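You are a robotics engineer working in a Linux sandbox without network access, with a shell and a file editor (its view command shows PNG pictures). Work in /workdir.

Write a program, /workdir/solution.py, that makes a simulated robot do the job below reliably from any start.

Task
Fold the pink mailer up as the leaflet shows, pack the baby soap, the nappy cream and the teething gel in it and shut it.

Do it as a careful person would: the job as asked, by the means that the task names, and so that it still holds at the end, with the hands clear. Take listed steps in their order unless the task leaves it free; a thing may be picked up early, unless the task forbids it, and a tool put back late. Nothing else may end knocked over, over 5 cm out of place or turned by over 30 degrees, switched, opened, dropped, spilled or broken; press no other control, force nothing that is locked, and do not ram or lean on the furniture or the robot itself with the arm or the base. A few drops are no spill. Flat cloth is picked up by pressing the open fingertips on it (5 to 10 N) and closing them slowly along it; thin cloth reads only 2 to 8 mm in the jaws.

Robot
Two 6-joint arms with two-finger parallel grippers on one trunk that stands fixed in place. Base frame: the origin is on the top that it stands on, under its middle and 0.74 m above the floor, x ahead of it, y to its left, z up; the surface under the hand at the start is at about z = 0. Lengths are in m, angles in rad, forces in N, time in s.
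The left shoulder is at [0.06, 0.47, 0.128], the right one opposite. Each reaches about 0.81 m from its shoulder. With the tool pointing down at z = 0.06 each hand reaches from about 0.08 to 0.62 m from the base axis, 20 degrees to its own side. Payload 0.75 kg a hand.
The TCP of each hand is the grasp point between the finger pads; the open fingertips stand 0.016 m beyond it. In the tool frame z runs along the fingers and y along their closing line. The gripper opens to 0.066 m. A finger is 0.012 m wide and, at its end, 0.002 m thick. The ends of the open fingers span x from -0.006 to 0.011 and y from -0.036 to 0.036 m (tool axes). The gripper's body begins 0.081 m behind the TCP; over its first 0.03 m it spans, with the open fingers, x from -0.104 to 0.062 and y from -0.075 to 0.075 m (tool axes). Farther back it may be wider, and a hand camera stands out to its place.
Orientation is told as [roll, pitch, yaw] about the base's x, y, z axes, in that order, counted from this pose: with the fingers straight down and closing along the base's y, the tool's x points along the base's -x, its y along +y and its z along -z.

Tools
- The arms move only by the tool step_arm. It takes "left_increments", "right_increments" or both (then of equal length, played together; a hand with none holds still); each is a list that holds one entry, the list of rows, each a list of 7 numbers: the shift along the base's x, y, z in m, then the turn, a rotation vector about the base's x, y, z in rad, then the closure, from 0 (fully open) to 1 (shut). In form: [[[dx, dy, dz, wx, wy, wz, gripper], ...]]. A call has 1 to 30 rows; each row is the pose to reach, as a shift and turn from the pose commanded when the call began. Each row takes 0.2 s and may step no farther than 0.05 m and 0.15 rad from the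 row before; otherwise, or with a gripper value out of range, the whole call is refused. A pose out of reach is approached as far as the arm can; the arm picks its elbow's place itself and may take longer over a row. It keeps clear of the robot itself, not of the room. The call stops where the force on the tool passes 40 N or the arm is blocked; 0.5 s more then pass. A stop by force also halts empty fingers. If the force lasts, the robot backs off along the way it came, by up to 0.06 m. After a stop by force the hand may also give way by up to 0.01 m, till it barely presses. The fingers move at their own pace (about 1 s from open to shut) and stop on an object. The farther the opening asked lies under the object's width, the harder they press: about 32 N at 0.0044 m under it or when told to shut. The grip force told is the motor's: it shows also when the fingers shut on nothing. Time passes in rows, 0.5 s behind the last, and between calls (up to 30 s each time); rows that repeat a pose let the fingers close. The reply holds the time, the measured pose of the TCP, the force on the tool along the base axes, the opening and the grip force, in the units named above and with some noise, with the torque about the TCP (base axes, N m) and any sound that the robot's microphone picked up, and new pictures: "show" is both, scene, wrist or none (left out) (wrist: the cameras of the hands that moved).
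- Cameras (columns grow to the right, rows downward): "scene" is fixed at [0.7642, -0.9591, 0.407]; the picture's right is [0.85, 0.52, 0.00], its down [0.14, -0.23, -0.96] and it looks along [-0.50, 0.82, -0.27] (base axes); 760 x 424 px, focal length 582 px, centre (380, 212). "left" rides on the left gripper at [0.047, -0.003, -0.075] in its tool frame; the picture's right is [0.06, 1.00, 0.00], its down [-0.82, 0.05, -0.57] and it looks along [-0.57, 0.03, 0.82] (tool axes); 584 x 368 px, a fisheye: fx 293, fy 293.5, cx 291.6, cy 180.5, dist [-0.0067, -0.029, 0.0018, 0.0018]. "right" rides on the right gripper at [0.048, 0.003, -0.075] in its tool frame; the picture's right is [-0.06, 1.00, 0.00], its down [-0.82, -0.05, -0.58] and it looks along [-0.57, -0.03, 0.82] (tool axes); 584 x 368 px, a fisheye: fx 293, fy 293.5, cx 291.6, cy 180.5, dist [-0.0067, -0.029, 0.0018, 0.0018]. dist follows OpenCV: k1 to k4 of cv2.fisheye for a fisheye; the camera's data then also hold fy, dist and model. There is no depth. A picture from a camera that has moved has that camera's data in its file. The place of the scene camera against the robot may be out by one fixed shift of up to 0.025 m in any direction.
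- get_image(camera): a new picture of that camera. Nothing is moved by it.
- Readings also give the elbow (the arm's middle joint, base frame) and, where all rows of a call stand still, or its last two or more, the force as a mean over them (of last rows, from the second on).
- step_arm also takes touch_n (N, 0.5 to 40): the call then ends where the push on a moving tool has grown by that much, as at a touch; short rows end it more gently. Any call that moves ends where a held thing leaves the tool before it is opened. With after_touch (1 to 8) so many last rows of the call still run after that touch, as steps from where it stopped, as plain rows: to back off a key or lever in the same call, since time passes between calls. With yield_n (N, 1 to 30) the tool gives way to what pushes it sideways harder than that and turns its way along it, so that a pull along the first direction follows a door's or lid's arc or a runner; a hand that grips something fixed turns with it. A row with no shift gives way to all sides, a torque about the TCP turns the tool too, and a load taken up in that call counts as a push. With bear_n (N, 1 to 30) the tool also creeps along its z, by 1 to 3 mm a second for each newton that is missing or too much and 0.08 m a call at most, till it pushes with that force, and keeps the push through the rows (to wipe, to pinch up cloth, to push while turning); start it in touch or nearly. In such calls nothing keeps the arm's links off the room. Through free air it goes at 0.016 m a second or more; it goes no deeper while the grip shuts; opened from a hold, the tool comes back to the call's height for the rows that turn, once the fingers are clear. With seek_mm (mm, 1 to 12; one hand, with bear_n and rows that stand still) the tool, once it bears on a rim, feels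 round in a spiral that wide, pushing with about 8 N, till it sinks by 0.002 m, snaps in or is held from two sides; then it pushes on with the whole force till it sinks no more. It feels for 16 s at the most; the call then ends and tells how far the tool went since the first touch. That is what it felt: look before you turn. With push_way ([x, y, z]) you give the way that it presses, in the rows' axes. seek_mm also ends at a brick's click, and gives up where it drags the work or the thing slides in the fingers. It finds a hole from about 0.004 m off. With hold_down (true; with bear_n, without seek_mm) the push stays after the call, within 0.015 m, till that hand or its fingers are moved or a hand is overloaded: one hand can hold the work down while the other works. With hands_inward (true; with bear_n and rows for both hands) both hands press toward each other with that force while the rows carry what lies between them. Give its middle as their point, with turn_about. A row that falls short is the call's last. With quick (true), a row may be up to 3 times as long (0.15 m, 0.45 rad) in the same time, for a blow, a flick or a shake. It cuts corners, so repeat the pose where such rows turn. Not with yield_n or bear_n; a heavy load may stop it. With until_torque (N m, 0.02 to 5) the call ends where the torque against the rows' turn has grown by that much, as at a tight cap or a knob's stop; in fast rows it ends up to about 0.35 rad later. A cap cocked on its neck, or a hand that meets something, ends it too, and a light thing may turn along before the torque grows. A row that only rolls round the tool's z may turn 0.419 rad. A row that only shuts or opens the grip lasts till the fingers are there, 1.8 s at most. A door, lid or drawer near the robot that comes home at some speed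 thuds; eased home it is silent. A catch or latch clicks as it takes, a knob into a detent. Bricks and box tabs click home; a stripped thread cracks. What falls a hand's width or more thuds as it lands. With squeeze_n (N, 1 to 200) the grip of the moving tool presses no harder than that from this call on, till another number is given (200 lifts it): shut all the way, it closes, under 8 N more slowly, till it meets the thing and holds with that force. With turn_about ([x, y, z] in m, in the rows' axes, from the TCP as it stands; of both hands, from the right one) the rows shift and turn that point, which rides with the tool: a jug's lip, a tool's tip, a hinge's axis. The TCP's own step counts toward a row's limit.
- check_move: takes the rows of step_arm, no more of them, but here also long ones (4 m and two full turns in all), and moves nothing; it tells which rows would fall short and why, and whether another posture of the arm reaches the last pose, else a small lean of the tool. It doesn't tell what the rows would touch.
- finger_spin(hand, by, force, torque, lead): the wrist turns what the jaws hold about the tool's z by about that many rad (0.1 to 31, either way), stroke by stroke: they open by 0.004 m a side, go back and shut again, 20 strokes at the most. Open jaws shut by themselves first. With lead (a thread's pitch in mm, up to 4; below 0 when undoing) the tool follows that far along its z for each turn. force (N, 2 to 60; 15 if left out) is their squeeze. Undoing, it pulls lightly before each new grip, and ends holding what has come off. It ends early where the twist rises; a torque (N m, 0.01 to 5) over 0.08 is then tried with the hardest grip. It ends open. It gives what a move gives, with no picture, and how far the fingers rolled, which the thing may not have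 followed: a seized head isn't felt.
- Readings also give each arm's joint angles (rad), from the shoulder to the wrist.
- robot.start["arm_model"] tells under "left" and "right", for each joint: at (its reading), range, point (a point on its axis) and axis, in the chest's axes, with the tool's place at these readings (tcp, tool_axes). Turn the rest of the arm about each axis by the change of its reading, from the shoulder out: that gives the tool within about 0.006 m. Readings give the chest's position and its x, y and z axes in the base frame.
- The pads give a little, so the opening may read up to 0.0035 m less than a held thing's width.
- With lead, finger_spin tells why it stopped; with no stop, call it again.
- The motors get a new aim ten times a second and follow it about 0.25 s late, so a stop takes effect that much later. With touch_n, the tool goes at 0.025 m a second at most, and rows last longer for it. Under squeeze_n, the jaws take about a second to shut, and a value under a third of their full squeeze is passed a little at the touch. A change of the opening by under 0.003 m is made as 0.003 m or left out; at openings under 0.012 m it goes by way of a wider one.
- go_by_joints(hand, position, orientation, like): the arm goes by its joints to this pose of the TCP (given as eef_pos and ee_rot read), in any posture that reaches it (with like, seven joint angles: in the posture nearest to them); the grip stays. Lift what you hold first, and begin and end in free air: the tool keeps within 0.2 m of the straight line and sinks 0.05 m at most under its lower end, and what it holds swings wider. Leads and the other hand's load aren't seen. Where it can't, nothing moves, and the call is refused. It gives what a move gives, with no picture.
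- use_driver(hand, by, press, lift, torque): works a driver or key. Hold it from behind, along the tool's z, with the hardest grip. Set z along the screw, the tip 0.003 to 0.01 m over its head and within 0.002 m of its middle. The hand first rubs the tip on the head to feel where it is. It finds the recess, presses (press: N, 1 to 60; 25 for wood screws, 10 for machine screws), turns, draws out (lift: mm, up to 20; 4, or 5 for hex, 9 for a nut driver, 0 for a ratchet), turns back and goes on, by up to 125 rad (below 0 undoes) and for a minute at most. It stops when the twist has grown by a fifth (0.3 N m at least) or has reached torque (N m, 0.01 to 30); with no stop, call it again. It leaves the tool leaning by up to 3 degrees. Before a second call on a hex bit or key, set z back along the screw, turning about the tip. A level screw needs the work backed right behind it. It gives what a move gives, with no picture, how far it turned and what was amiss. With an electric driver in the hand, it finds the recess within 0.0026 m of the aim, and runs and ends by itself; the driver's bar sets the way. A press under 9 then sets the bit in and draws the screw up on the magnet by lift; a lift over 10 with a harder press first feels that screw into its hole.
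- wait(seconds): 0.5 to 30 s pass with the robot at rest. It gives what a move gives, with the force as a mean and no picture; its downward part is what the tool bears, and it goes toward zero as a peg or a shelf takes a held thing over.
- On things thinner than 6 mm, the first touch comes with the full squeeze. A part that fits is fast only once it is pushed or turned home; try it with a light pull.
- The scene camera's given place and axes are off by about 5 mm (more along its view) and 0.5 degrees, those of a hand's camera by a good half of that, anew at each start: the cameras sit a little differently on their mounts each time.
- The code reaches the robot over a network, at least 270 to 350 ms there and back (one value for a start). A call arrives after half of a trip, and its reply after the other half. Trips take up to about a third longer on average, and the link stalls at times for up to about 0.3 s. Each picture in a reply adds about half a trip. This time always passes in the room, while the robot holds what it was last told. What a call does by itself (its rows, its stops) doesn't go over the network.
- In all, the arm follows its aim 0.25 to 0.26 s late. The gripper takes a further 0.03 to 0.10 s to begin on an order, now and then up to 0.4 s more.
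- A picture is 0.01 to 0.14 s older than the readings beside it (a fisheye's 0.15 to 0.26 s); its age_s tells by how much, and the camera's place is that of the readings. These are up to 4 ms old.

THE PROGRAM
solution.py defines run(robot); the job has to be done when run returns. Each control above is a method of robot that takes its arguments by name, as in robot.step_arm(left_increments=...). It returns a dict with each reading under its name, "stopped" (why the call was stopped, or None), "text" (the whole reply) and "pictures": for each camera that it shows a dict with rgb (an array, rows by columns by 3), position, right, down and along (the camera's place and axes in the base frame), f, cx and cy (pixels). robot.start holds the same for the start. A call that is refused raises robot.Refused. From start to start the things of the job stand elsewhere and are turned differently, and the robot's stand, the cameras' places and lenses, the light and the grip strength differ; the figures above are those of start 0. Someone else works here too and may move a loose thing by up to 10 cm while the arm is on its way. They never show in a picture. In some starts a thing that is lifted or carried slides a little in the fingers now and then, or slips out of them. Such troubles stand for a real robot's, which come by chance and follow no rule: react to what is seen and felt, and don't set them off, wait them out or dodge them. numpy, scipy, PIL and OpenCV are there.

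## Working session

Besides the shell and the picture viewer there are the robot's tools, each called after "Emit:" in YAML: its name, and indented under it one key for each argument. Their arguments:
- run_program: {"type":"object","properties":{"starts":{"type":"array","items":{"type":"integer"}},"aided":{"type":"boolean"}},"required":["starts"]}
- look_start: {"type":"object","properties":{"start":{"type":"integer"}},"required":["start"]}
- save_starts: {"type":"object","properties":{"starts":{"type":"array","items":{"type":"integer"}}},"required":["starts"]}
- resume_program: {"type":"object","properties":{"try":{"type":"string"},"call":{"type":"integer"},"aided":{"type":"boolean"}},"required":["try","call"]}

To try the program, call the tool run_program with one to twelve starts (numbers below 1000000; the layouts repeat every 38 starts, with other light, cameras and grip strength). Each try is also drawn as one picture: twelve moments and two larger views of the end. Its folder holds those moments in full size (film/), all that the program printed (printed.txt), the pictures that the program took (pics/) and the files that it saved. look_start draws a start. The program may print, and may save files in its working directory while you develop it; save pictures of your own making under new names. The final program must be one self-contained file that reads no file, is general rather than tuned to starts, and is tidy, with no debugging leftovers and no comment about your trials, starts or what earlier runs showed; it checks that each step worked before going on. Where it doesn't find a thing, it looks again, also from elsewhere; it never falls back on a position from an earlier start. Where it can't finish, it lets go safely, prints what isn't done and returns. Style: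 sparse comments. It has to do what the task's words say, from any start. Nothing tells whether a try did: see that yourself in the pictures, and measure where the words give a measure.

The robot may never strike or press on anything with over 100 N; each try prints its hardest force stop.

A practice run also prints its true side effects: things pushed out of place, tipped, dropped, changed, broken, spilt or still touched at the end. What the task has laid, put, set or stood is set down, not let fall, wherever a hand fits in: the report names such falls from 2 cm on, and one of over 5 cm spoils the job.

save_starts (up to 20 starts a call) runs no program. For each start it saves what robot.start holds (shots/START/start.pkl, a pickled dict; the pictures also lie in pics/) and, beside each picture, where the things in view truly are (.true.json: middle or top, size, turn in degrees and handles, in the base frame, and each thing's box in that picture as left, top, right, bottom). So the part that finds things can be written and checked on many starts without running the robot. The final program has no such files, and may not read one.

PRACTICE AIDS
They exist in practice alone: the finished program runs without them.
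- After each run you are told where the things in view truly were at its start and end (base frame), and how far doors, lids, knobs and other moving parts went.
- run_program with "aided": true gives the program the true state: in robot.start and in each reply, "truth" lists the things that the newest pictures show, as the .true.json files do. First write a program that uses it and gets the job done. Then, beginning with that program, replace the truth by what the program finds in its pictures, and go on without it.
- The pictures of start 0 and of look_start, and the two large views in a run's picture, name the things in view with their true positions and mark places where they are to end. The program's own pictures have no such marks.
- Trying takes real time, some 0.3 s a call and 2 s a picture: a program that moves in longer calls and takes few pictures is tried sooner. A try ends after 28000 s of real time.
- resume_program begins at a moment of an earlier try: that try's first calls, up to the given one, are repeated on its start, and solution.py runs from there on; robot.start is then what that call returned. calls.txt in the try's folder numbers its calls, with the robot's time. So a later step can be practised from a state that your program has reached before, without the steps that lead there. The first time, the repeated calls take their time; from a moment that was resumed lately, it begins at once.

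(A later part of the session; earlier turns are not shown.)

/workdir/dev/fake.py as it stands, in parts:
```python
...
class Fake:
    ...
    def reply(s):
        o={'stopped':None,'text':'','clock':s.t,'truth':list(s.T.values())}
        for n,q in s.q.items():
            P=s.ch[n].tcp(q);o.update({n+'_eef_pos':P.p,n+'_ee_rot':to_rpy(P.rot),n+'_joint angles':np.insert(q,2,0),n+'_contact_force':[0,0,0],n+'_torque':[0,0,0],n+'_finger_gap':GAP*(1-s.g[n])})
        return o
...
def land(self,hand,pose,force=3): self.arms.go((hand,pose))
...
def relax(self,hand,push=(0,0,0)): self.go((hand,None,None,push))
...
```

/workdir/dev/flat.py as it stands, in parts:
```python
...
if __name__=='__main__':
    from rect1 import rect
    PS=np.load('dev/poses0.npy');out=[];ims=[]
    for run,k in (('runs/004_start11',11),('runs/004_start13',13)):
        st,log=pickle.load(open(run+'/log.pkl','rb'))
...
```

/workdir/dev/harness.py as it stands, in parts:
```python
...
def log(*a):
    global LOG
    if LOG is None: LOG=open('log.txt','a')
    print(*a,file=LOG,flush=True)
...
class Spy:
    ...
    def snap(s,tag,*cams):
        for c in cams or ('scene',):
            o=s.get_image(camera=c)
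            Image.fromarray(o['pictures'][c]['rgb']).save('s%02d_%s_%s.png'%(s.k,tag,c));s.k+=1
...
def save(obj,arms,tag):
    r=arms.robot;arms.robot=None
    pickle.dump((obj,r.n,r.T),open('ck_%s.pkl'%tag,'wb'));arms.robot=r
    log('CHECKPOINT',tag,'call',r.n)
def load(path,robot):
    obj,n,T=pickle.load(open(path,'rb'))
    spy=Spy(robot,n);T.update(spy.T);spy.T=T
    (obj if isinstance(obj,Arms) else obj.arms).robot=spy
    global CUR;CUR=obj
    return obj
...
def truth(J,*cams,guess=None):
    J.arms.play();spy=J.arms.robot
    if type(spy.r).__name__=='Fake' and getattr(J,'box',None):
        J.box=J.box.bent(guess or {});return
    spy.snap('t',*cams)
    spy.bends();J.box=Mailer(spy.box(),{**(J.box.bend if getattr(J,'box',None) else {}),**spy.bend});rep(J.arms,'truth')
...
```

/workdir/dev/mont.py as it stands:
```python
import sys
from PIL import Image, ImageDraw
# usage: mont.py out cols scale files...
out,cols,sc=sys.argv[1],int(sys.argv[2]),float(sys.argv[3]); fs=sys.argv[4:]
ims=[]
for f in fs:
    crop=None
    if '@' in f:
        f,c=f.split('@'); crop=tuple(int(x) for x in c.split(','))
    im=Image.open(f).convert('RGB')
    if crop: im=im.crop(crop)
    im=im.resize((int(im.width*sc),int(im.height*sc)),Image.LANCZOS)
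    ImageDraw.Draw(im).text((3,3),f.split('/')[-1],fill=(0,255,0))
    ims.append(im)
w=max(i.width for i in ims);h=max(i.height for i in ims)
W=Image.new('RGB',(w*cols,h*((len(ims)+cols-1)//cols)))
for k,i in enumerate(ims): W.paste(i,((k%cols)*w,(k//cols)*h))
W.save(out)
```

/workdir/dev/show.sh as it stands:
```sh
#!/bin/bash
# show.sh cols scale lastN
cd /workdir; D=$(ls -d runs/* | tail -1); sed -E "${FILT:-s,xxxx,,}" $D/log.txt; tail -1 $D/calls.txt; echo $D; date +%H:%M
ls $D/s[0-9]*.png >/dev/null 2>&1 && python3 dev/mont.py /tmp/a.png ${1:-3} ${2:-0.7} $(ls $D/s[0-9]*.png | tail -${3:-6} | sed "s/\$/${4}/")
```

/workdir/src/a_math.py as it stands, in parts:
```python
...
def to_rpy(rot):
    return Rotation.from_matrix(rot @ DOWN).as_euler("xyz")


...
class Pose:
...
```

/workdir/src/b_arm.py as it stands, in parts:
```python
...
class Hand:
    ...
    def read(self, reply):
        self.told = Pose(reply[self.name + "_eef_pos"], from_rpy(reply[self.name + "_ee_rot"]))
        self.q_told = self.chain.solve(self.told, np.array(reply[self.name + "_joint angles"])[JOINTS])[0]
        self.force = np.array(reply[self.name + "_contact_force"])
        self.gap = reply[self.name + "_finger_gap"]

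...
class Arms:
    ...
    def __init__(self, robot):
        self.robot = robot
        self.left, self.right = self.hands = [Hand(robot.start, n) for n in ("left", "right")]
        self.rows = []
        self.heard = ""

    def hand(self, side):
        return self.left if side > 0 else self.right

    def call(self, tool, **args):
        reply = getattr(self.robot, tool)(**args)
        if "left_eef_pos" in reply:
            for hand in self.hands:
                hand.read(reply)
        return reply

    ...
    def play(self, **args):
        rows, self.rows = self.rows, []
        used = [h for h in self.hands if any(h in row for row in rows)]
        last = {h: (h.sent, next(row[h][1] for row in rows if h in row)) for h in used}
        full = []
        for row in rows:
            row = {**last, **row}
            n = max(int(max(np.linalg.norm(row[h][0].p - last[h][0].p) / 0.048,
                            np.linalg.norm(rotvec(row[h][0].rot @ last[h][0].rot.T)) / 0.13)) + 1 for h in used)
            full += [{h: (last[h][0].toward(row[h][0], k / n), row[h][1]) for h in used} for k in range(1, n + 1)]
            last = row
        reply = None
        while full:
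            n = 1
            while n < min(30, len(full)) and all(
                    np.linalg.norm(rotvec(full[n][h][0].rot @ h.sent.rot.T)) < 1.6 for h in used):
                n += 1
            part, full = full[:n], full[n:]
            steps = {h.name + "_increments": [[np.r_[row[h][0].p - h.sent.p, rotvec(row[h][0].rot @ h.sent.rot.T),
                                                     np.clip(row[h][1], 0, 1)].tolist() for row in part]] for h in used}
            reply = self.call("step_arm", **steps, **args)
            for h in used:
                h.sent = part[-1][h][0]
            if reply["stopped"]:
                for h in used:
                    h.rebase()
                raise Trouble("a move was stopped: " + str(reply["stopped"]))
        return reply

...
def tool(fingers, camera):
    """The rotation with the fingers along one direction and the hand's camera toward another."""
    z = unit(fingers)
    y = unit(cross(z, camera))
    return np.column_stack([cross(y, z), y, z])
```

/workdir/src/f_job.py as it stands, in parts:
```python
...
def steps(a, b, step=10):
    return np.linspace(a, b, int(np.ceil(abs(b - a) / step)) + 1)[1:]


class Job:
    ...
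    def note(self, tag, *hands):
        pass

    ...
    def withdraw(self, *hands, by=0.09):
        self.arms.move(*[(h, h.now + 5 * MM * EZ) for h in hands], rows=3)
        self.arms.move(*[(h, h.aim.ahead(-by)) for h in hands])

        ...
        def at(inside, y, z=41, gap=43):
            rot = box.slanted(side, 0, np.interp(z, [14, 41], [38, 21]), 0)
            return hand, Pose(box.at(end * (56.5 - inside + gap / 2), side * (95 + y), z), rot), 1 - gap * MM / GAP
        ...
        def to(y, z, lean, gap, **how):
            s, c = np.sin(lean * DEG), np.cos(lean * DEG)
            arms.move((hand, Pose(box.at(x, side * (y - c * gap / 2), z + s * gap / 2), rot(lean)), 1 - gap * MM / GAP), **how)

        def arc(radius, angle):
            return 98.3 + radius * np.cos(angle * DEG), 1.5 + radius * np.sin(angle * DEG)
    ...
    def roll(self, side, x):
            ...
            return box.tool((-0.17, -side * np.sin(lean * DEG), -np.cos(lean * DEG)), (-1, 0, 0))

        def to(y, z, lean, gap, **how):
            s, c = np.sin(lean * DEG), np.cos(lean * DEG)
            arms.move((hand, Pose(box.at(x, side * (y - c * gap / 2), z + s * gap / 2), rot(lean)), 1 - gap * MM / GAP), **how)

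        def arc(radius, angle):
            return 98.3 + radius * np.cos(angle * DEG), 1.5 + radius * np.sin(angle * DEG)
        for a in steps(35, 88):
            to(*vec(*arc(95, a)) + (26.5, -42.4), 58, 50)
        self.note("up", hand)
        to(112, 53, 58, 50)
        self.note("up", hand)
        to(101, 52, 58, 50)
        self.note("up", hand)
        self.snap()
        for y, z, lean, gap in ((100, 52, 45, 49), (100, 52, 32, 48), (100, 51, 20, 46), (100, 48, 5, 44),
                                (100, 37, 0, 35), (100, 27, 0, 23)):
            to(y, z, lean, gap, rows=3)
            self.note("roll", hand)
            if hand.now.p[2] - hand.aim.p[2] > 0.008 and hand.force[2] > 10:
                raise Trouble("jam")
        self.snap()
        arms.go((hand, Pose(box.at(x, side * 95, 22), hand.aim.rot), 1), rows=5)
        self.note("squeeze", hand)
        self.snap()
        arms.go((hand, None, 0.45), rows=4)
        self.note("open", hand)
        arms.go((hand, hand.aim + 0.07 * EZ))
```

```bash
cd /workdir && FILT='s/ [bf]e[-+]=9[0-4]//g' bash dev/show.sh 2 0.9 4 @60,60,560,400
```

```text
[173] truth box(303,-92,2) y12.3 B=88 be+=-24 F=89 fe+=-15
[187] press r@(-9,-189,5) e(0.0,0.0,-0.1) F(-2,0,17) g63.8 | box(303,-92,2) y12.3 B=88 be+=-24 F=89 fe+=-15
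[189] turned l@(-51,126,16) e(-4.2,-0.3,-1.6) F(-1,3,1) g43.2 | box(303,-92,2) y12.3 B=92 be+=48 F=89 fe+=-15 lid=-3
[190] in l@(-46,73,40) e(2.3,0.4,-0.6) F(-1,3,1) g43.4 | box(303,-92,9) y12.3 t4 B=84 be+=119 F=90 fe+=-15 o-=3
[191] squeezed l@(-56,72,40) e(-0.4,-0.6,-0.7) F(0,-7,0) g4.5 | box(304,-92,7) y12.1 t2 B=90 be+=172 F=90 fe+=-15
[192] back ear+ l@(-46,158,41) e(-1.8,-1.4,0.1) F(1,-2,-2) g42.7 | box(305,-91,2) y12.0 B=91 F=89 fe+=-15 lid=-5
[193] truth box(305,-91,2) y12.0 B=91 F=89 fe+=-15 lid=-5
[195] turned l@(51,128,19) e(3.7,2.1,1.3) F(0,3,1) g42.6 | box(304,-91,2) y12.1 B=90 F=88 fe+=43 lid=-3
[196] in l@(51,75,40) e(2.2,1.3,-1.5) F(-1,3,1) g42.7 | box(304,-92,8) y12.1 t4 B=85 F=83 fe+=122 lid=9 o-=3
[197] squeezed l@(55,73,41) e(-0.8,-0.2,0.2) F(-1,5,2) g4.3 | box(304,-92,4) y12.4 t2 B=89 F=89 fe+=172
[198] front ear+ l@(44,159,40) e(-0.8,-1.2,-0.9) F(0,-3,-3) g43.5 | box(303,-92,2) y12.7 B=90 F=91 lid=-3
[199] truth box(303,-92,2) y12.7 B=90 F=91 lid=-3
[218] press l@(7,43,2) e(0.0,0.0,-0.1) F(0,-4,12) g0.0 | box(303,-92,2) y12.4 B=89 F=88
[219] truth box(303,-92,2) y12.4 B=89 F=88
CHECKPOINT ears call 219
[239] lift13 r@(2,-206,44) e(0.4,0.8,0.2) F(-1,-7,-1) g64.2 | box(303,-92,2) y12.4 B=89 F=88 i-=6 t-=6
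[254] under r@(1,-201,29) e(-0.2,0.5,0.0) F(-2,0,0) g63.8 | box(303,-91,2) y12.4 B=89 F=88
[255] w r@(-1,-166,41) e(-2.9,1.2,-1.0) F(1,-1,-3) g63.8 | box(304,-91,2) y12.7 B=89 F=88 i-=5 o-=11 t-=6
[256] w r@(2,-138,77) e(0.5,-1.4,-1.4) F(-1,-1,-4) g64.0 | box(304,-91,2) y12.7 B=89 F=88 o-=41 t-=4
[257] lifted r@(4,-86,102) e(2.3,-1.4,-0.5) F(0,-1,-1) g63.8 | box(304,-91,2) y12.7 B=89 F=88 o-=88 t-=4
[258] back r@(0,-222,46) e(-0.6,0.6,0.3) F(1,0,0) g50.1 | box(304,-91,2) y12.8 B=89 F=88 o-=41
CHECKPOINT back call 258
[259] up r@(0,-117,74) e(1.4,-0.9,-0.8) F(0,0,-1) g49.9 | box(305,-91,2) y13.7 B=88 F=88 o-=89 t-=3
[260] up r@(2,-104,74) e(3.5,-3.7,-0.3) F(-3,-3,1) g49.9 | box(305,-91,2) y13.7 B=88 F=88 i-=9 o-=90 t-=12
[261] up r@(3,-93,73) e(4.2,-4.4,-0.7) F(-3,-4,2) g49.9 | box(305,-91,2) y13.7 B=88 F=88 i-=12 o-=90 t-=25
[263] roll r@(3,-88,71) e(4.6,-4.4,1.8) F(1,-2,0) g49.9 | box(305,-91,2) y13.8 B=88 F=88 i-=12 o-=90 t-=41
[264] roll r@(4,-83,66) e(4.9,-2.5,1.7) F(0,-2,1) g46.9 | box(305,-91,2) y13.8 B=88 F=88 i-=12 o-=90 t-=58
[265] roll r@(4,-81,61) e(4.7,-1.5,1.9) F(-3,-2,2) g46.9 | box(305,-91,2) y13.8 B=88 F=88 i-=12 o-=90 t-=74
[266] roll r@(3,-79,52) e(3.6,-0.1,1.8) F(-1,-1,1) g44.2 | box(305,-91,2) y13.8 B=88 F=88 i-=11 o-=90 t-=95
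[267] roll r@(2,-84,39) e(3.3,-0.4,2.2) F(-2,-1,3) g33.3 | box(305,-91,2) y13.8 B=88 F=88 i-=35 o-=90 t-=99
[268] roll r@(3,-90,30) e(3.8,-0.1,2.8) F(0,-1,11) g21.6 | box(305,-91,2) y13.8 B=88 F=88 i-=60 o-=90 t-=99
[270] squeeze r@(3,-92,30) e(4.0,4.5,8.0) F(2,1,11) g18.2 | box(305,-91,2) y13.8 B=88 be-=89 F=88 fe-=89 i-=72 o-=89 t-=91
[272] open r@(2,-91,30) e(3.8,4.9,8.3) F(0,-1,0) g36.2 | box(305,-91,2) y13.8 B=88 be-=89 F=88 fe-=89 i-=63 o-=88 t-=89
[274] truth box(305,-91,2) y13.8 B=88 be-=89 F=88 fe-=89 i-=39 o-=52 t-=56
CHECKPOINT side call 274
274 468.5 s get_image
runs/042_start19
11:15
```

View /tmp/a.png

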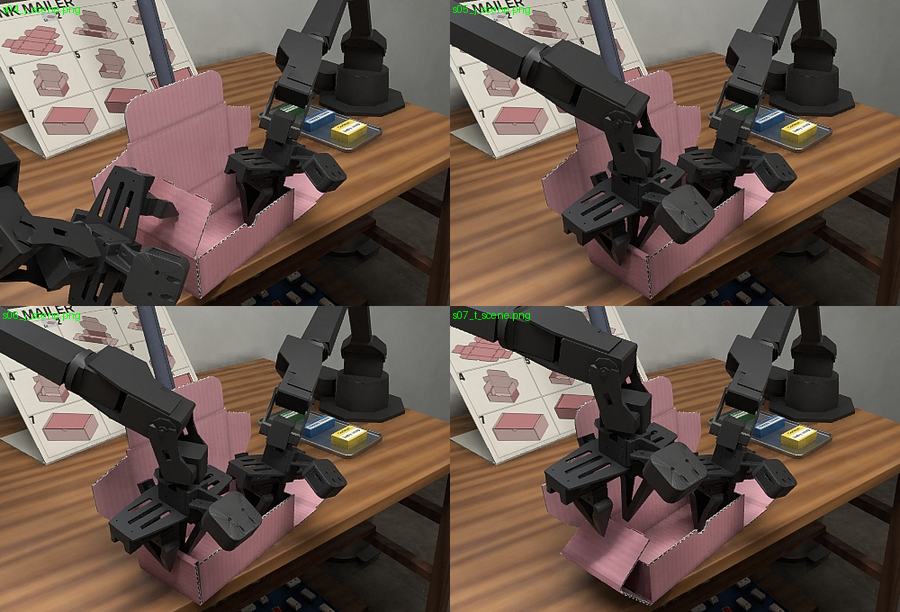

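```bash
cd /workdir && cat dev/rect1.py; ls runs/036_start19/*.png; python3 dev/mont.py /tmp/a.png 2 3.2 runs/042_start19/s04_j_scene.png@200,210,350,330 runs/042_start19/s07_t_scene.png@200,260,350,380 runs/042_start19/s06_j_scene.png@200,260,350,380 runs/042_start19/s02_t_scene.png@330,190,480,310
```

```text
import sys,pickle,json
sys.path.insert(0,'dev')
from cam import *
P=np.load('dev/poses0.npy')
def rect(cam,pose,S=3):
    X,Y=np.meshgrid(np.arange(-300*S,130*S)/S/1000,np.arange(-240*S,240*S)/S/1000,indexing='ij')
    c,s=np.cos(pose[2]),np.sin(pose[2])
    W=np.stack([pose[0]+c*X-s*Y,pose[1]+s*X+c*Y,X*0+0.003],-1)
    uv=cam.project(W).astype(np.float32)
    im=cv2.remap(cam.rgb,uv[...,0],uv[...,1],cv2.INTER_CUBIC)[...,::-1].copy()
    for x in range(-300,130,20): cv2.putText(im,str(x),(0,(x+300)*S+4),0,0.4,(0,255,0)); im[(x+300)*S,::6]=(0,255,0)
    for y in range(-240,240,20): cv2.putText(im,str(y),((y+240)*S-10,12),0,0.4,(0,255,0)); im[::6,(y+240)*S]=(0,255,0)
    return im
if __name__=='__main__':
    st=pickle.load(open('shots/29/start.pkl','rb'))
    cv2.imwrite('/tmp/a.png',rect(Cam(st['pictures']['scene']),P[29]))
runs/036_start19/film.png
runs/036_start19/s00_t_scene.png
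runs/036_start19/s01_t_right.png
runs/036_start19/s02_t_right.png
runs/036_start19/s03_t_right.png
runs/036_start19/s04_t_right.png
runs/036_start19/s05_t_right.png
runs/036_start19/s06_t_right.png
runs/036_start19/s07_t_right.png
```

View /tmp/a.png

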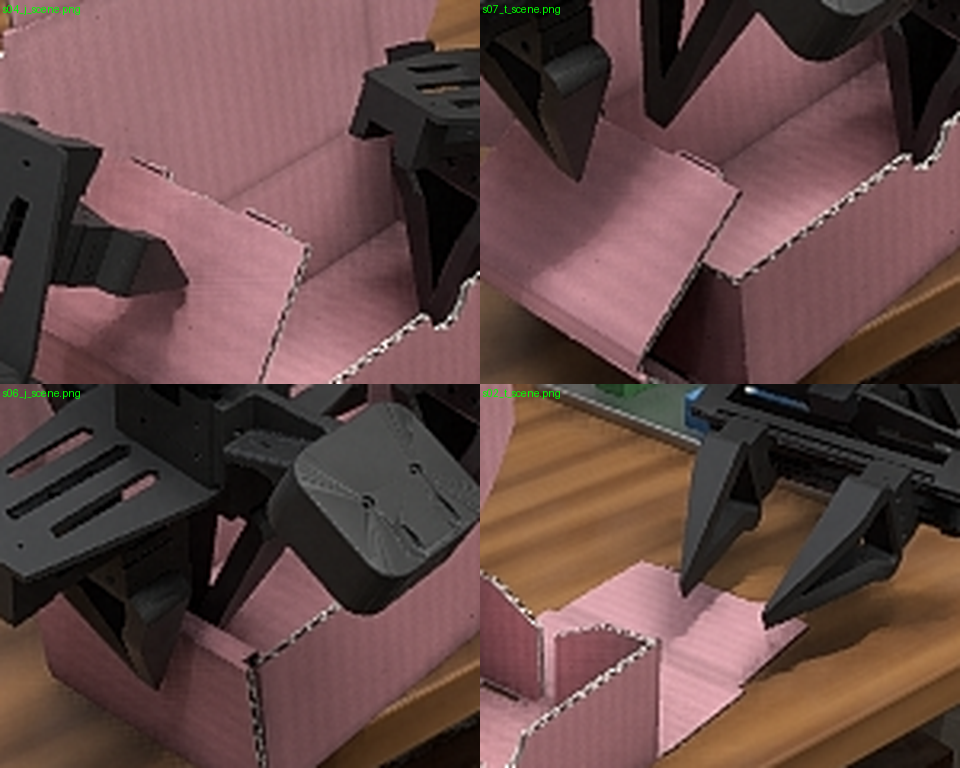

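```bash
cd /workdir && python3 - <<'E'
s=open('src/f_job.py').read()
a=s.index("        for a in steps(35, 88):")
s=s[:a]+'''        for a in steps(35, 88):
            to(*vec(*arc(95, a)) + (26.5, -42.4), 58, 50)
        for y, z, lean, gap in ((101, 52, 58, 50), (100, 52, 45, 49), (100, 52, 32, 48), (100, 51, 20, 46), (100, 48, 5, 44),
                                (101, 37, 0, 38), (103, 25, -4, 38), (103, 12, -4, 40)):
            to(y, z, lean, gap, rows=3)
            if z<40: self.note("roll", hand)
        self.snap(hand.name)
        for gap, lean in ((30,-2),(20,2),(10,6),(0,8),(0,0)):
            to(100 - (gap==0)*4.5, 12, lean, gap, rows=4)
            self.note("squeeze", hand)
        self.snap(hand.name)
        arms.go((hand, None, 0.45), rows=4)
        self.note("open", hand)
        arms.go((hand, hand.aim + 0.07 * EZ))
'''
open('src/f_job.py','w').write(s)
E
cat > solution.py <<'E'
import sys; sys.path[:0]=['/workdir/src','/workdir/dev']
from harness import *
@guarded
def run(robot):
    J=load('/workdir/runs/042_start19/ck_back.pkl',robot);A=J.arms;spy=A.robot;L,R=A.hands
    truth(J);b=J.box
    J.roll(-1,0)
    truth(J,'right','scene')
    save(J,A,'side')
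E
python3 dev/dry.py 2>&1 | grep -v '^ \|^[0-9]'
```

```text
[259] roll r@(2,-8 <- hands 16;
[260] roll r@(2,-8 <- hands 11;
[261] roll r@(-2,- <- hands 4;
[263] squeeze r@(1 <- hands 10;
[264] squeeze r@(1 <- hands 13;
resume 042_start19 258 last: CHECKPOINT side call 270
```

Emit:
resume_program:
  try: "042_start19"
  call: 258
  aided: true

```text
start 19: the program ran to its end; ended at 460 s after 8 calls; force stops 0; side effects: gift box is still touched; picture: runs/043_start19/film.png
truly, at the start (base frame, m): pink mailer middle [0.192, -0.014, 0.002], turned 110.0 degrees; baby soap middle [0.185, 0.296, 0.014], turned 98.0 degrees; pink mailer inside top [0.189, -0.015, 0.003], turned 110.0 degrees; nappy cream middle [0.104, 0.284, 0.014], turned 98.0 degrees; teething gel middle [0.025, 0.273, 0.013], turned 98.0 degrees; pink mailer front wall middle [0.274, 0.016, 0.002], turned to 0.0 degrees (shut 90.0, open 0.0); pink mailer left front ear middle [0.314, -0.097, 0.002], turned to -0.0 degrees (shut 90.0, open 0.0); pink mailer right front ear middle [0.232, 0.128, 0.002], turned to -0.0 degrees (shut 90.0, open 0.0); pink mailer left outer wall middle [0.237, -0.135, 0.002], turned to -0.0 degrees (shut 90.0, open 0.0); pink mailer left wall top middle [0.248, -0.167, 0.002], turned to 0.0 degrees (shut 90.0, open 0.0); pink mailer right outer wall middle [0.148, 0.107, 0.002], turned to -0.0 degrees (shut 90.0, open 0.0); pink mailer back wall middle [0.111, -0.044, 0.002], turned to -0.0 degrees (shut 90.0, open 0.0); pink mailer left inner wall middle [0.26, -0.198, 0.002], turned to 0.0 degrees (shut 90.0, open 0.0); pink mailer right wall top middle [0.137, 0.139, 0.002], turned to 0.0 degrees (shut 90.0, open 0.0); pink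 mailer left back ear middle [0.153, -0.156, 0.002], turned to 0.0 degrees (shut 90.0, open 0.0); pink mailer right back ear middle [0.071, 0.069, 0.002], turned to 0.0 degrees (shut 90.0, open 0.0)
truly, at the end (base frame, m): pink mailer middle [0.305, -0.091, 0.002], turned 103.0 degrees; baby soap middle [0.185, 0.296, 0.014], turned 98.0 degrees; pink mailer inside top [0.301, -0.092, 0.003], turned 103.0 degrees; nappy cream middle [0.104, 0.284, 0.014], turned 98.0 degrees; teething gel middle [0.025, 0.273, 0.013], turned 98.0 degrees; pink mailer left inner wall middle [0.325, -0.175, 0.035], turned to 87.2 degrees (shut 90.0, open 0.0); pink mailer left outer wall middle [0.328, -0.188, 0.032], turned to 88.9 degrees (shut 90.0, open 0.0); pink mailer left front ear middle [0.358, -0.176, 0.031], turned to 89.4 degrees (shut 90.0, open 0.0); pink mailer left wall top middle [0.327, -0.185, 0.063], turned to 80.3 degrees (shut 90.0, open 0.0); pink mailer left back ear middle [0.296, -0.191, 0.031], turned to 89.4 degrees (shut 90.0, open 0.0); pink mailer right front ear middle [0.314, 0.008, 0.031], turned to 91.6 degrees (shut 90.0, open 0.0); pink mailer right back ear middle [0.251, -0.008, 0.031], turned to 92.0 degrees (shut 90.0, open 0.0); pink mailer front wall middle [0.361, -0.078, 0.032], turned to 88.3 degrees (shut 90.0, open 0.0); pink mailer right outer wall middle [0.275, 0.034, 0.002], turned to 0.1 degrees (shut 90.0, open 0.0); pink mailer back wall middle [0.249, -0.105, 0.032], turned to 88.6 degrees (shut 90.0, open 0.0); pink mailer right wall top middle [0.267, 0.067, 0.002], turned to -0.2 degrees (shut 90.0, open 0.0)
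truly, parts that move: pink mailer front wall turns from 90 (shut) to 0 (open) degrees: 0 at the start, 0 to 89 on the way, 88.3 at the end; pink mailer left front ear turns from 90 (shut) to 0 (open) degrees: -0 at the start, -0 to 92.8 on the way, 89.4 at the end; pink mailer right front ear turns from 90 (shut) to 0 (open) degrees: -0 at the start, -14.9 to 172 on the way, 91.6 at the end; pink mailer left outer wall turns from 90 (shut) to 0 (open) degrees: -0 at the start, -0.1 to 90.5 on the way, 88.9 at the end; pink mailer left wall top turns from 90 (shut) to 0 (open) degrees: 0 at the start, -0.5 to 99.4 on the way, 80.3 at the end; pink mailer right outer wall turns from 90 (shut) to 0 (open) degrees: -0 at the start, -1.2 to 0.1 on the way, 0.1 at the end; pink mailer back wall turns from 90 (shut) to 0 (open) degrees: -0 at the start, -0 to 89.8 on the way, 88.6 at the end; pink mailer left inner wall turns from 90 (shut) to 0 (open) degrees: 0 at the start, 0 to 93.3 on the way, 87.2 at the end
```

```bash
cd /workdir && FILT='s/ [bf]e[-+]=(9[0-4]|8[89])//g' bash dev/show.sh 2 0.8 4
```

```text
[259] truth box(304,-91,2) y12.8 B=89 F=88 o-=41
[260] roll r@(3,-82,40) e(3.9,0.2,3.1) F(-2,-2,3) g37.9 | box(304,-91,2) y13.4 B=89 F=88 i-=29 o-=90 t-=99
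[261] roll r@(0,-83,25) e(1.5,1.5,1.2) F(-3,-2,2) g38.1 | box(304,-91,2) y13.4 B=89 F=88 i-=45 o-=90 t-=99
[262] roll r@(-1,-81,11) e(0.9,2.2,0.0) F(0,2,1) g41.4 | box(304,-91,2) y13.4 B=89 F=88 i-=49 o-=90 t-=99
[264] squeeze r@(-1,-86,10) e(1.2,-1.4,-1.5) F(4,2,-3) g29.4 | box(305,-91,2) y13.8 B=89 F=88 i-=61 o-=90 t-=98
   [265] stopped in row 4 (right hand): the held thing left the tool; the commanded pose is now the measured one
TROUBLE a move was stopped: stopped in row 4 (right hand): the held thing left the tool; the commanded pose is now the measured one
[266] truth box(305,-91,2) y13.5 B=89 F=88 i-=93 o-=89 t-=77
266 459.2 s get_image
runs/043_start19
11:20
```

View /tmp/a.png

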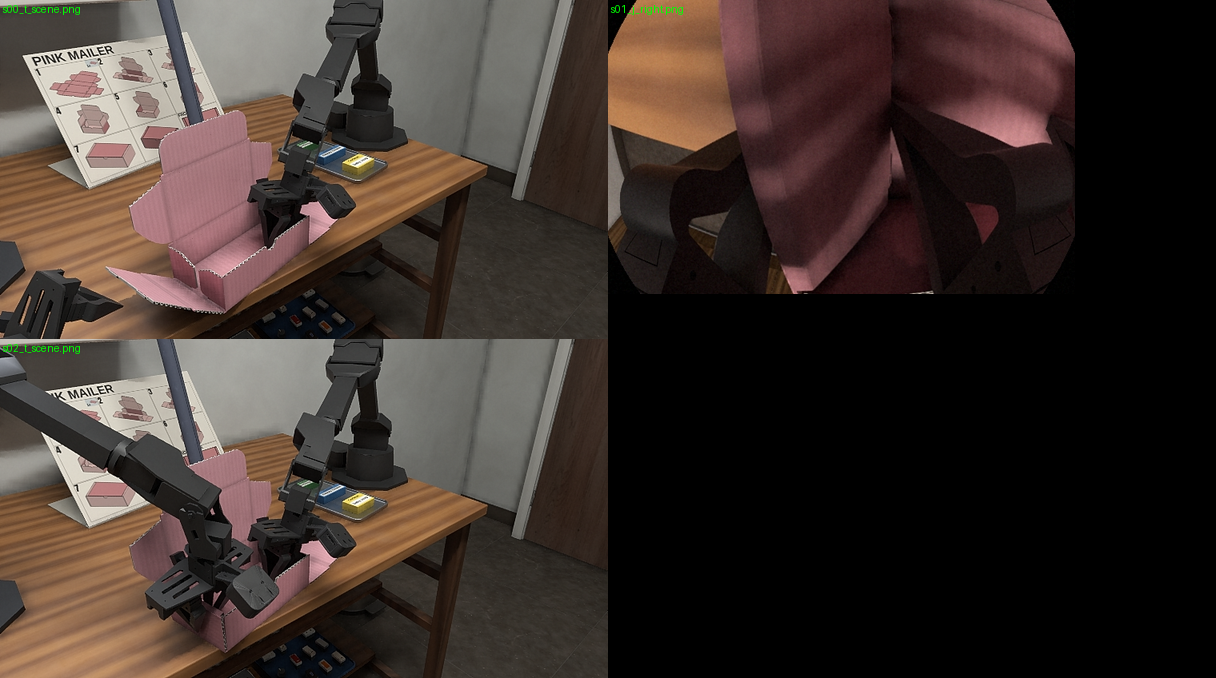

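```bash
cd /workdir && python3 - <<'E'
s=open('src/b_arm.py').read()
s=s.replace('''            if reply["stopped"]:
''','''            if "left the tool" in str(reply["stopped"]):
                self.slips += 1
                full = part[int(re.search(r"row (\\d+)", reply["stopped"]).group(1)) - 1:] + full
                for h in used:
                    h.sent = h.told
            elif reply["stopped"]:
''').replace('''        self.heard = ""
''','''        self.slips = 0
''')
s=s.replace("self.slips += 1","self.slips = getattr(self, 'slips', 0) + 1")
open('src/b_arm.py','w').write(s)
s=open('src/a_math.py').read()
open('src/a_math.py','w').write("import re\n\n"+s)
E
```

```text
(no output)
```

Emit:
resume_program:
  try: "042_start19"
  call: 258
  aided: true

```text
start 19: the program ran to its end; ended at 474 s after 18 calls; force stops 0; side effects: none; picture: runs/044_start19/film.png
truly, at the start (base frame, m): pink mailer middle [0.192, -0.014, 0.002], turned 110.0 degrees; baby soap middle [0.185, 0.296, 0.014], turned 98.0 degrees; pink mailer inside top [0.189, -0.015, 0.003], turned 110.0 degrees; nappy cream middle [0.104, 0.284, 0.014], turned 98.0 degrees; teething gel middle [0.025, 0.273, 0.013], turned 98.0 degrees; pink mailer front wall middle [0.274, 0.016, 0.002], turned to 0.0 degrees (shut 90.0, open 0.0); pink mailer left front ear middle [0.314, -0.097, 0.002], turned to -0.0 degrees (shut 90.0, open 0.0); pink mailer right front ear middle [0.232, 0.128, 0.002], turned to -0.0 degrees (shut 90.0, open 0.0); pink mailer left outer wall middle [0.237, -0.135, 0.002], turned to -0.0 degrees (shut 90.0, open 0.0); pink mailer left wall top middle [0.248, -0.167, 0.002], turned to 0.0 degrees (shut 90.0, open 0.0);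 pink mailer right outer wall middle [0.148, 0.107, 0.002], turned to -0.0 degrees (shut 90.0, open 0.0); pink mailer back wall middle [0.111, -0.044, 0.002], turned to -0.0 degrees (shut 90.0, open 0.0); pink mailer left inner wall middle [0.26, -0.198, 0.002], turned to 0.0 degrees (shut 90.0, open 0.0); pink mailer right wall top middle [0.137, 0.139, 0.002], turned to 0.0 degrees (shut 90.0, open 0.0); pink mailer left back ear middle [0.153, -0.156, 0.002], turned to 0.0 degrees (shut 90.0, open 0.0); pink mailer right back ear middle [0.071, 0.069, 0.002], turned to 0.0 degrees (shut 90.0, open 0.0)
truly, at the end (base frame, m): pink mailer middle [0.305, -0.089, 0.002], turned 104.0 degrees; baby soap middle [0.185, 0.296, 0.014], turned 98.0 degrees; pink mailer inside top [0.302, -0.09, 0.003], turned 104.0 degrees; nappy cream middle [0.104, 0.284, 0.014], turned 98.0 degrees; teething gel middle [0.025, 0.273, 0.013], turned 98.0 degrees; pink mailer left wall top middle [0.329, -0.181, 0.063], turned to 80.1 degrees (shut 90.0, open 0.0); pink mailer right front ear middle [0.314, 0.011, 0.032], turned to 91.5 degrees (shut 90.0, open 0.0); pink mailer right back ear middle [0.251, -0.005, 0.032], turned to 91.7 degrees (shut 90.0, open 0.0); pink mailer front wall middle [0.361, -0.075, 0.032], turned to 87.7 degrees (shut 90.0, open 0.0); pink mailer left inner wall middle [0.328, -0.178, 0.034], turned to 99.1 degrees (shut 90.0, open 0.0); pink mailer left outer wall middle [0.329, -0.184, 0.032], turned to 89.6 degrees (shut 90.0, open 0.0); pink mailer left lid wing middle [0.272, -0.21, 0.118], turned to -2.3 degrees (shut 90.0, open 0.0); pink mailer left front ear middle [0.36, -0.173, 0.032], turned to 89.5 degrees (shut 90.0, open 0.0); pink mailer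 left back ear middle [0.297, -0.189, 0.032], turned to 89.5 degrees (shut 90.0, open 0.0); pink mailer right outer wall middle [0.274, 0.036, 0.002], turned to 0.4 degrees (shut 90.0, open 0.0); pink mailer back wall middle [0.249, -0.103, 0.032], turned to 87.8 degrees (shut 90.0, open 0.0)
truly, parts that move: pink mailer front wall turns from 90 (shut) to 0 (open) degrees: 0 at the start, 0 to 88.4 on the way, 87.7 at the end; pink mailer left front ear turns from 90 (shut) to 0 (open) degrees: -0 at the start, -0 to 92.4 on the way, 89.5 at the end; pink mailer right front ear turns from 90 (shut) to 0 (open) degrees: -0 at the start, -0 to 91.6 on the way, 91.5 at the end; pink mailer left outer wall turns from 90 (shut) to 0 (open) degrees: -0 at the start, -0 to 90.5 on the way, 89.6 at the end; pink mailer left wall top turns from 90 (shut) to 0 (open) degrees: 0 at the start, 0 to 99.4 on the way, 80.1 at the end; pink mailer right outer wall turns from 90 (shut) to 0 (open) degrees: -0 at the start, -0 to 1.4 on the way, 0.4 at the end; pink mailer back wall turns from 90 (shut) to 0 (open) degrees: -0 at the start, -0 to 88.8 on the way, 87.8 at the end; pink mailer left inner wall turns from 90 (shut) to 0 (open) degrees: 0 at the start, 0 to 108.8 on the way, 99.1 at the end
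```

```bash
cd /workdir && FILT='s/ [bf]e[-+]=(9[0-4]|8[89])//g' bash dev/show.sh 2 0.8 2
```

```text
[259] truth box(304,-91,2) y12.8 B=89 F=88 o-=41
[260] roll r@(2,-82,40) e(3.9,0.2,3.2) F(-2,-2,3) g38.1 | box(305,-91,2) y13.7 B=89 F=88 i-=29 o-=90 t-=99
[261] roll r@(-1,-83,25) e(1.0,1.4,1.1) F(-2,-2,2) g38.1 | box(305,-91,2) y13.7 B=89 F=88 i-=45 o-=90 t-=99
[262] roll r@(-1,-81,10) e(0.9,1.9,-0.4) F(0,1,1) g41.3 | box(305,-91,2) y13.7 B=89 F=88 i-=49 o-=90 t-=99
   [264] stopped in row 4 (right hand): the held thing left the tool; the commanded pose is now the measured one
[265] squeeze r@(-1,-87,14) e(2.6,-2.0,2.8) F(2,-2,-3) g28.5 | box(305,-91,4) y14.0 t1 B=89 F=88 i-=62 o-=89 t-=98
   [266] stopped in row 4 (right hand): the held thing left the tool; the commanded pose is now the measured one
[267] squeeze r@(0,-92,17) e(1.8,0.0,4.6) F(0,1,-2) g19.4 | box(304,-89,2) y13.6 B=89 F=88 i-=88 o-=89 t-=81
   [268] stopped in row 4 (right hand): the held thing left the tool; the commanded pose is now the measured one
[269] squeeze r@(0,-96,18) e(1.9,3.7,5.4) F(4,2,-2) g9.0 | box(302,-86,3) y14.2 t1 B=88 F=88 i-=108 o-=90 t-=72
[270] squeeze r@(-1,-96,18) e(1.3,3.4,5.8) F(5,3,0) g9.1 | box(302,-87,4) y14.3 t1 B=88 F=88 i-=109 o-=90 t-=71
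[271] squeeze r@(0,-96,18) e(3.5,1.5,6.3) F(-3,-1,0) g8.3 | box(305,-89,2) y14.0 B=88 F=88 i-=101 o-=90 t-=80
[273] open r@(0,-96,18) e(3.7,1.5,6.1) F(0,-1,-1) g36.6 | box(305,-89,2) y14.0 B=88 F=88 i-=99 o-=90 t-=80
[276] truth box(305,-89,2) y14.0 B=88 F=88 i-=99 o-=90 t-=80
CHECKPOINT side call 276
276 474.2 s get_image
runs/044_start19
11:22
```

View /tmp/a.png

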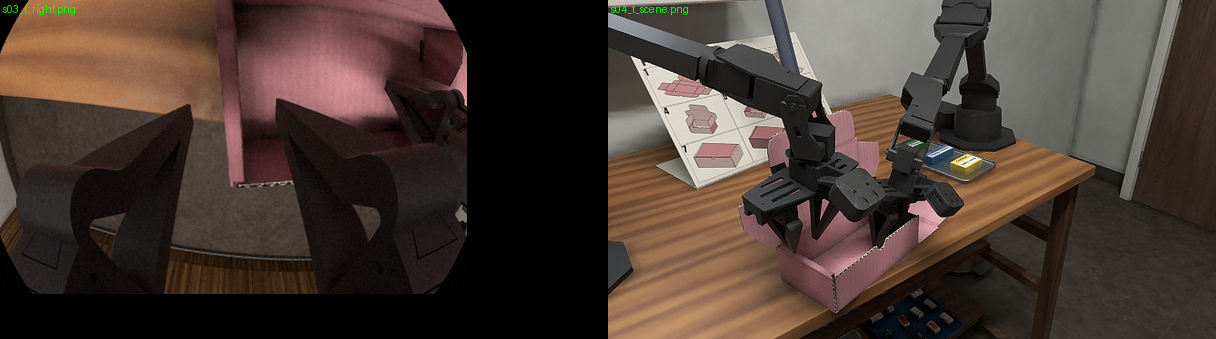

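```bash
cd /workdir && cat > solution.py <<'E'
import sys; sys.path[:0]=['/workdir/src','/workdir/dev']
from harness import *
@guarded
def run(robot):
    J=load('/workdir/runs/044_start19/ck_side.pkl',robot);A=J.arms;spy=A.robot;L,R=A.hands
    truth(J);b=J.box
    J.note('both',L,R)
    top=Pose(b.at(0,-95,64.5),b.tool((0,0,-1),(-1,0,0)))
    A.go((R,top+0.04*EZ,1),rows=4);J.note('free',R)
    A.go((R,top+0.02*EZ,1));J.note('free',R)
    s=R.sent;o=A.call('go_by_joints',hand='right',position=s.p.tolist(),orientation=to_rpy(s.rot).tolist());J.note('joints',R,L)
    A.go((R,top+0.04*EZ,1));J.note('free',R)
    A.go((R,top+0.02*EZ,1));J.note('free',R)
    J.land(R,top);J.note('landed',R)
    for f in (4,8,12,18,25):
        A.relax(R,-f*EZ);J.note('f%d'%f,R);log([k for k in spy.last if not k.startswith(('left_','right_','chest'))],[k for k in spy.last if 'so' in k])
    log(spy.last['text'][:900])
    J.withdraw(R)
    truth(J)
E
```

```text
(no output)
```

Emit:
resume_program:
  try: "044_start19"
  call: 276
  aided: true

```text
start 19: the program ran to its end; ended at 502 s after 24 calls; force stops 0; side effects: none; picture: runs/045_start19/film.png
truly, at the start (base frame, m): pink mailer middle [0.192, -0.014, 0.002], turned 110.0 degrees; baby soap middle [0.185, 0.296, 0.014], turned 98.0 degrees; pink mailer inside top [0.189, -0.015, 0.003], turned 110.0 degrees; nappy cream middle [0.104, 0.284, 0.014], turned 98.0 degrees; teething gel middle [0.025, 0.273, 0.013], turned 98.0 degrees; pink mailer front wall middle [0.274, 0.016, 0.002], turned to 0.0 degrees (shut 90.0, open 0.0); pink mailer left front ear middle [0.314, -0.097, 0.002], turned to -0.0 degrees (shut 90.0, open 0.0); pink mailer right front ear middle [0.232, 0.128,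 0.002], turned to -0.0 degrees (shut 90.0, open 0.0); pink mailer left outer wall middle [0.237, -0.135, 0.002], turned to -0.0 degrees (shut 90.0, open 0.0); pink mailer left wall top middle [0.248, -0.167, 0.002], turned to 0.0 degrees (shut 90.0, open 0.0); pink mailer right outer wall middle [0.148, 0.107, 0.002], turned to -0.0 degrees (shut 90.0, open 0.0); pink mailer back wall middle [0.111, -0.044, 0.002], turned to -0.0 degrees (shut 90.0, open 0.0); pink mailer left inner wall middle [0.26, -0.198, 0.002], turned to 0.0 degrees (shut 90.0, open 0.0); pink mailer right wall top middle [0.137, 0.139, 0.002], turned to 0.0 degrees (shut 90.0, open 0.0); pink mailer left back ear middle [0.153, -0.156, 0.002], turned to 0.0 degrees (shut 90.0, open 0.0); pink mailer right back ear middle [0.071, 0.069, 0.002], turned to 0.0 degrees (shut 90.0, open 0.0)
truly, at the end (base frame, m): pink mailer middle [0.305, -0.09, 0.002], turned 104.0 degrees; baby soap middle [0.185, 0.296, 0.014], turned 98.0 degrees; pink mailer inside top [0.301, -0.091, 0.003], turned 104.0 degrees; nappy cream middle [0.104, 0.284, 0.014], turned 98.0 degrees; teething gel middle [0.025, 0.273, 0.013], turned 98.0 degrees; pink mailer right front ear middle [0.314, 0.009, 0.032], turned to 91.5 degrees (shut 90.0, open 0.0); pink mailer right back ear middle [0.251, -0.007, 0.032], turned to 91.7 degrees (shut 90.0, open 0.0); pink mailer front wall middle [0.361, -0.076, 0.032], turned to 88.0 degrees (shut 90.0, open 0.0); pink mailer right outer wall middle [0.274, 0.035, 0.002], turned to 0.2 degrees (shut 90.0, open 0.0); pink mailer back wall middle [0.249, -0.104, 0.032], turned to 88.1 degrees (shut 90.0, open 0.0); pink mailer left lid wing middle [0.272, -0.211, 0.118], turned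 to -2.3 degrees (shut 90.0, open 0.0); pink mailer left wall top middle [0.328, -0.183, 0.062], turned to 91.1 degrees (shut 90.0, open 0.0); pink mailer right wall top middle [0.266, 0.068, 0.002], turned to -0.2 degrees (shut 90.0, open 0.0); pink mailer tuck flap middle [0.243, -0.106, 0.199], turned to 0.1 degrees (shut 90.0, open 0.0); pink mailer lid middle [0.246, -0.105, 0.117], turned to -0.2 degrees (shut 90.0, open 0.0); pink mailer right lid wing middle [0.22, 0.001, 0.118], turned to 0.1 degrees (shut 90.0, open 0.0)
truly, parts that move: pink mailer front wall turns from 90 (shut) to 0 (open) degrees: 0 at the start, 0 to 88.4 on the way, 88 at the end; pink mailer left front ear turns from 90 (shut) to 0 (open) degrees: -0 at the start, -0 to 92.4 on the way, 89.5 at the end; pink mailer right front ear turns from 90 (shut) to 0 (open) degrees: -0 at the start, -0 to 91.6 on the way, 91.5 at the end; pink mailer left outer wall turns from 90 (shut) to 0 (open) degrees: -0 at the start, -0 to 90.5 on the way, 89.6 at the end; pink mailer left wall top turns from 90 (shut) to 0 (open) degrees: 0 at the start, 0 to 99.4 on the way, 91.1 at the end; pink mailer right outer wall turns from 90 (shut) to 0 (open) degrees: -0 at the start, -0 to 1.4 on the way, 0.2 at the end; pink mailer back wall turns from 90 (shut) to 0 (open) degrees: -0 at the start, -0 to 88.8 on the way, 88.1 at the end; pink mailer left inner wall turns from 90 (shut) to 0 (open) degrees: 0 at the start, 0 to 108.8 on the way, 89.2 at the end
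```

```bash
cd /workdir && FILT='s/ [bf]e[-+]=(9[0-4]|8[89])//g' bash dev/show.sh 2 0.8 2
```

```text
[277] truth box(305,-89,2) y14.0 B=88 F=88 i-=99 o-=90 t-=80
[277] both l@(5,40,5) e(0.4,0.2,2.9) F(0,0,-1) g0.0 | r@(-1,-95,87) e(2.7,2.1,5.3) F(1,1,-2) g36.6 | box(305,-89,2) y14.0 B=88 F=88 i-=99 o-=90 t-=80
[278] free r@(4,-94,110) e(3.7,0.7,5.8) F(3,2,0) g0.0 | box(305,-89,2) y14.0 B=88 F=88 i-=99 o-=90 t-=80
[279] free r@(3,-94,90) e(3.0,1.4,5.4) F(0,0,1) g0.0 | box(305,-89,2) y14.0 B=88 F=88 i-=99 o-=90 t-=80
[280] joints r@(1,-95,84) e(0.6,0.2,-0.5) F(0,-1,1) g0.0 | l@(5,40,5) e(0.5,0.2,2.6) F(-1,0,1) g0.0 | box(305,-89,2) y14.0 B=88 F=88 i-=99 o-=90 t-=80
[281] free r@(1,-95,103) e(0.9,-0.1,-1.0) F(1,1,-1) g0.0 | box(305,-89,2) y14.0 B=88 F=88 i-=99 o-=90 t-=80
[282] free r@(1,-95,83) e(1.2,0.5,-1.8) F(0,-1,1) g0.0 | box(305,-89,2) y14.0 B=88 F=88 i-=99 o-=90 t-=80
   [292] heard: click, click
[293] landed r@(-1,-95,65) e(0.0,0.0,0.1) F(0,0,2) g0.0 | box(305,-89,2) y14.0 B=88 F=88 i-=99 o-=90 t-=80
[294] f4 r@(-1,-95,65) e(0.2,0.2,0.0) F(1,1,2) g0.0 | box(306,-89,2) y13.9 B=88 F=88 i-=99 o-=90 t-=80
['stopped', 'text', 'clock', "right joints allow a turn about the tool's z of", 'truth', 'pictures'] []
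[295] f8 r@(-1,-95,65) e(-0.1,-0.1,-0.1) F(1,0,3) g0.0 | box(306,-89,2) y13.9 B=88 F=88 i-=99 o-=90 t-=80
['stopped', 'text', 'clock', "right joints allow a turn about the tool's z of", 'truth', 'pictures'] []
[296] f12 r@(0,-95,65) e(0.0,0.0,-0.1) F(1,1,8) g0.0 | box(305,-89,2) y13.9 B=88 F=88 i-=99 o-=90 t-=80
['stopped', 'text', 'clock', "right joints allow a turn about the tool's z of", 'truth', 'pictures'] []
[297] f18 r@(0,-95,65) e(0.1,0.2,-0.5) F(3,0,15) g0.0 | box(305,-89,2) y13.9 B=88 F=88 i-=96 o-=90 t-=83
['stopped', 'text', 'clock', "right joints allow a turn about the tool's z of", 'truth', 'pictures'] []
[298] f25 r@(-1,-95,64) e(-0.1,-0.3,-0.9) F(3,1,19) g0.0 | box(305,-89,2) y14.0 t1 B=88 F=88 i-=89 o-=90 t-=91
['stopped', 'text', 'clock', "right joints allow a turn about the tool's z of", 'truth', 'pictures'] []
clock: 499.2
left_eef_pos: [0.3088, -0.0342, 0.02]
left_ee_rot: [-0.352, 0.119, 0.084]
left_contact_force: [0.4, 0.5, 0.1]
left_torque: [-0.03, -0.02, -0.02]
left_finger_gap: 0.0
left_gripper_force: 25.6
left_joint angles: [1.023, 0.672, 0.0, 1.309, 0.326, 0.916, 0.958]
left_elbow: [0.1819, 0.2709, 0.3262]
right_eef_pos: [0.3313, -0.1751, 0.079]
right_ee_rot: [0.012, -0.014, 0.264]
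right_contact_force: [2.4, 1.8, 19.0]
right_torque: [0.04, 0.01, 0.01]
right_finger_gap: 0.0
right_gripper_force: 24.5
right_joint angles: [0.826, 0.227, 0.0, 1.785, 0.003, 1.11, 0.56]
right_elbow: [0.1449, -0.3782, 0.4068]
right joints allow a turn about the tool's z of: [2.443, -3.491]
chest position: [-0.0001, -0.0001, 0.1279]
chest axes: [[1.0, 0.0, 0.0002], [0.0, 1.0, -0.0001], [-0.0002, 0.0001, 1.0]]
[300] truth box(305,-90,2) y14.0 B=88 F=88 o-=89 t-=91
300 501.8 s get_image
runs/045_start19
11:24
```

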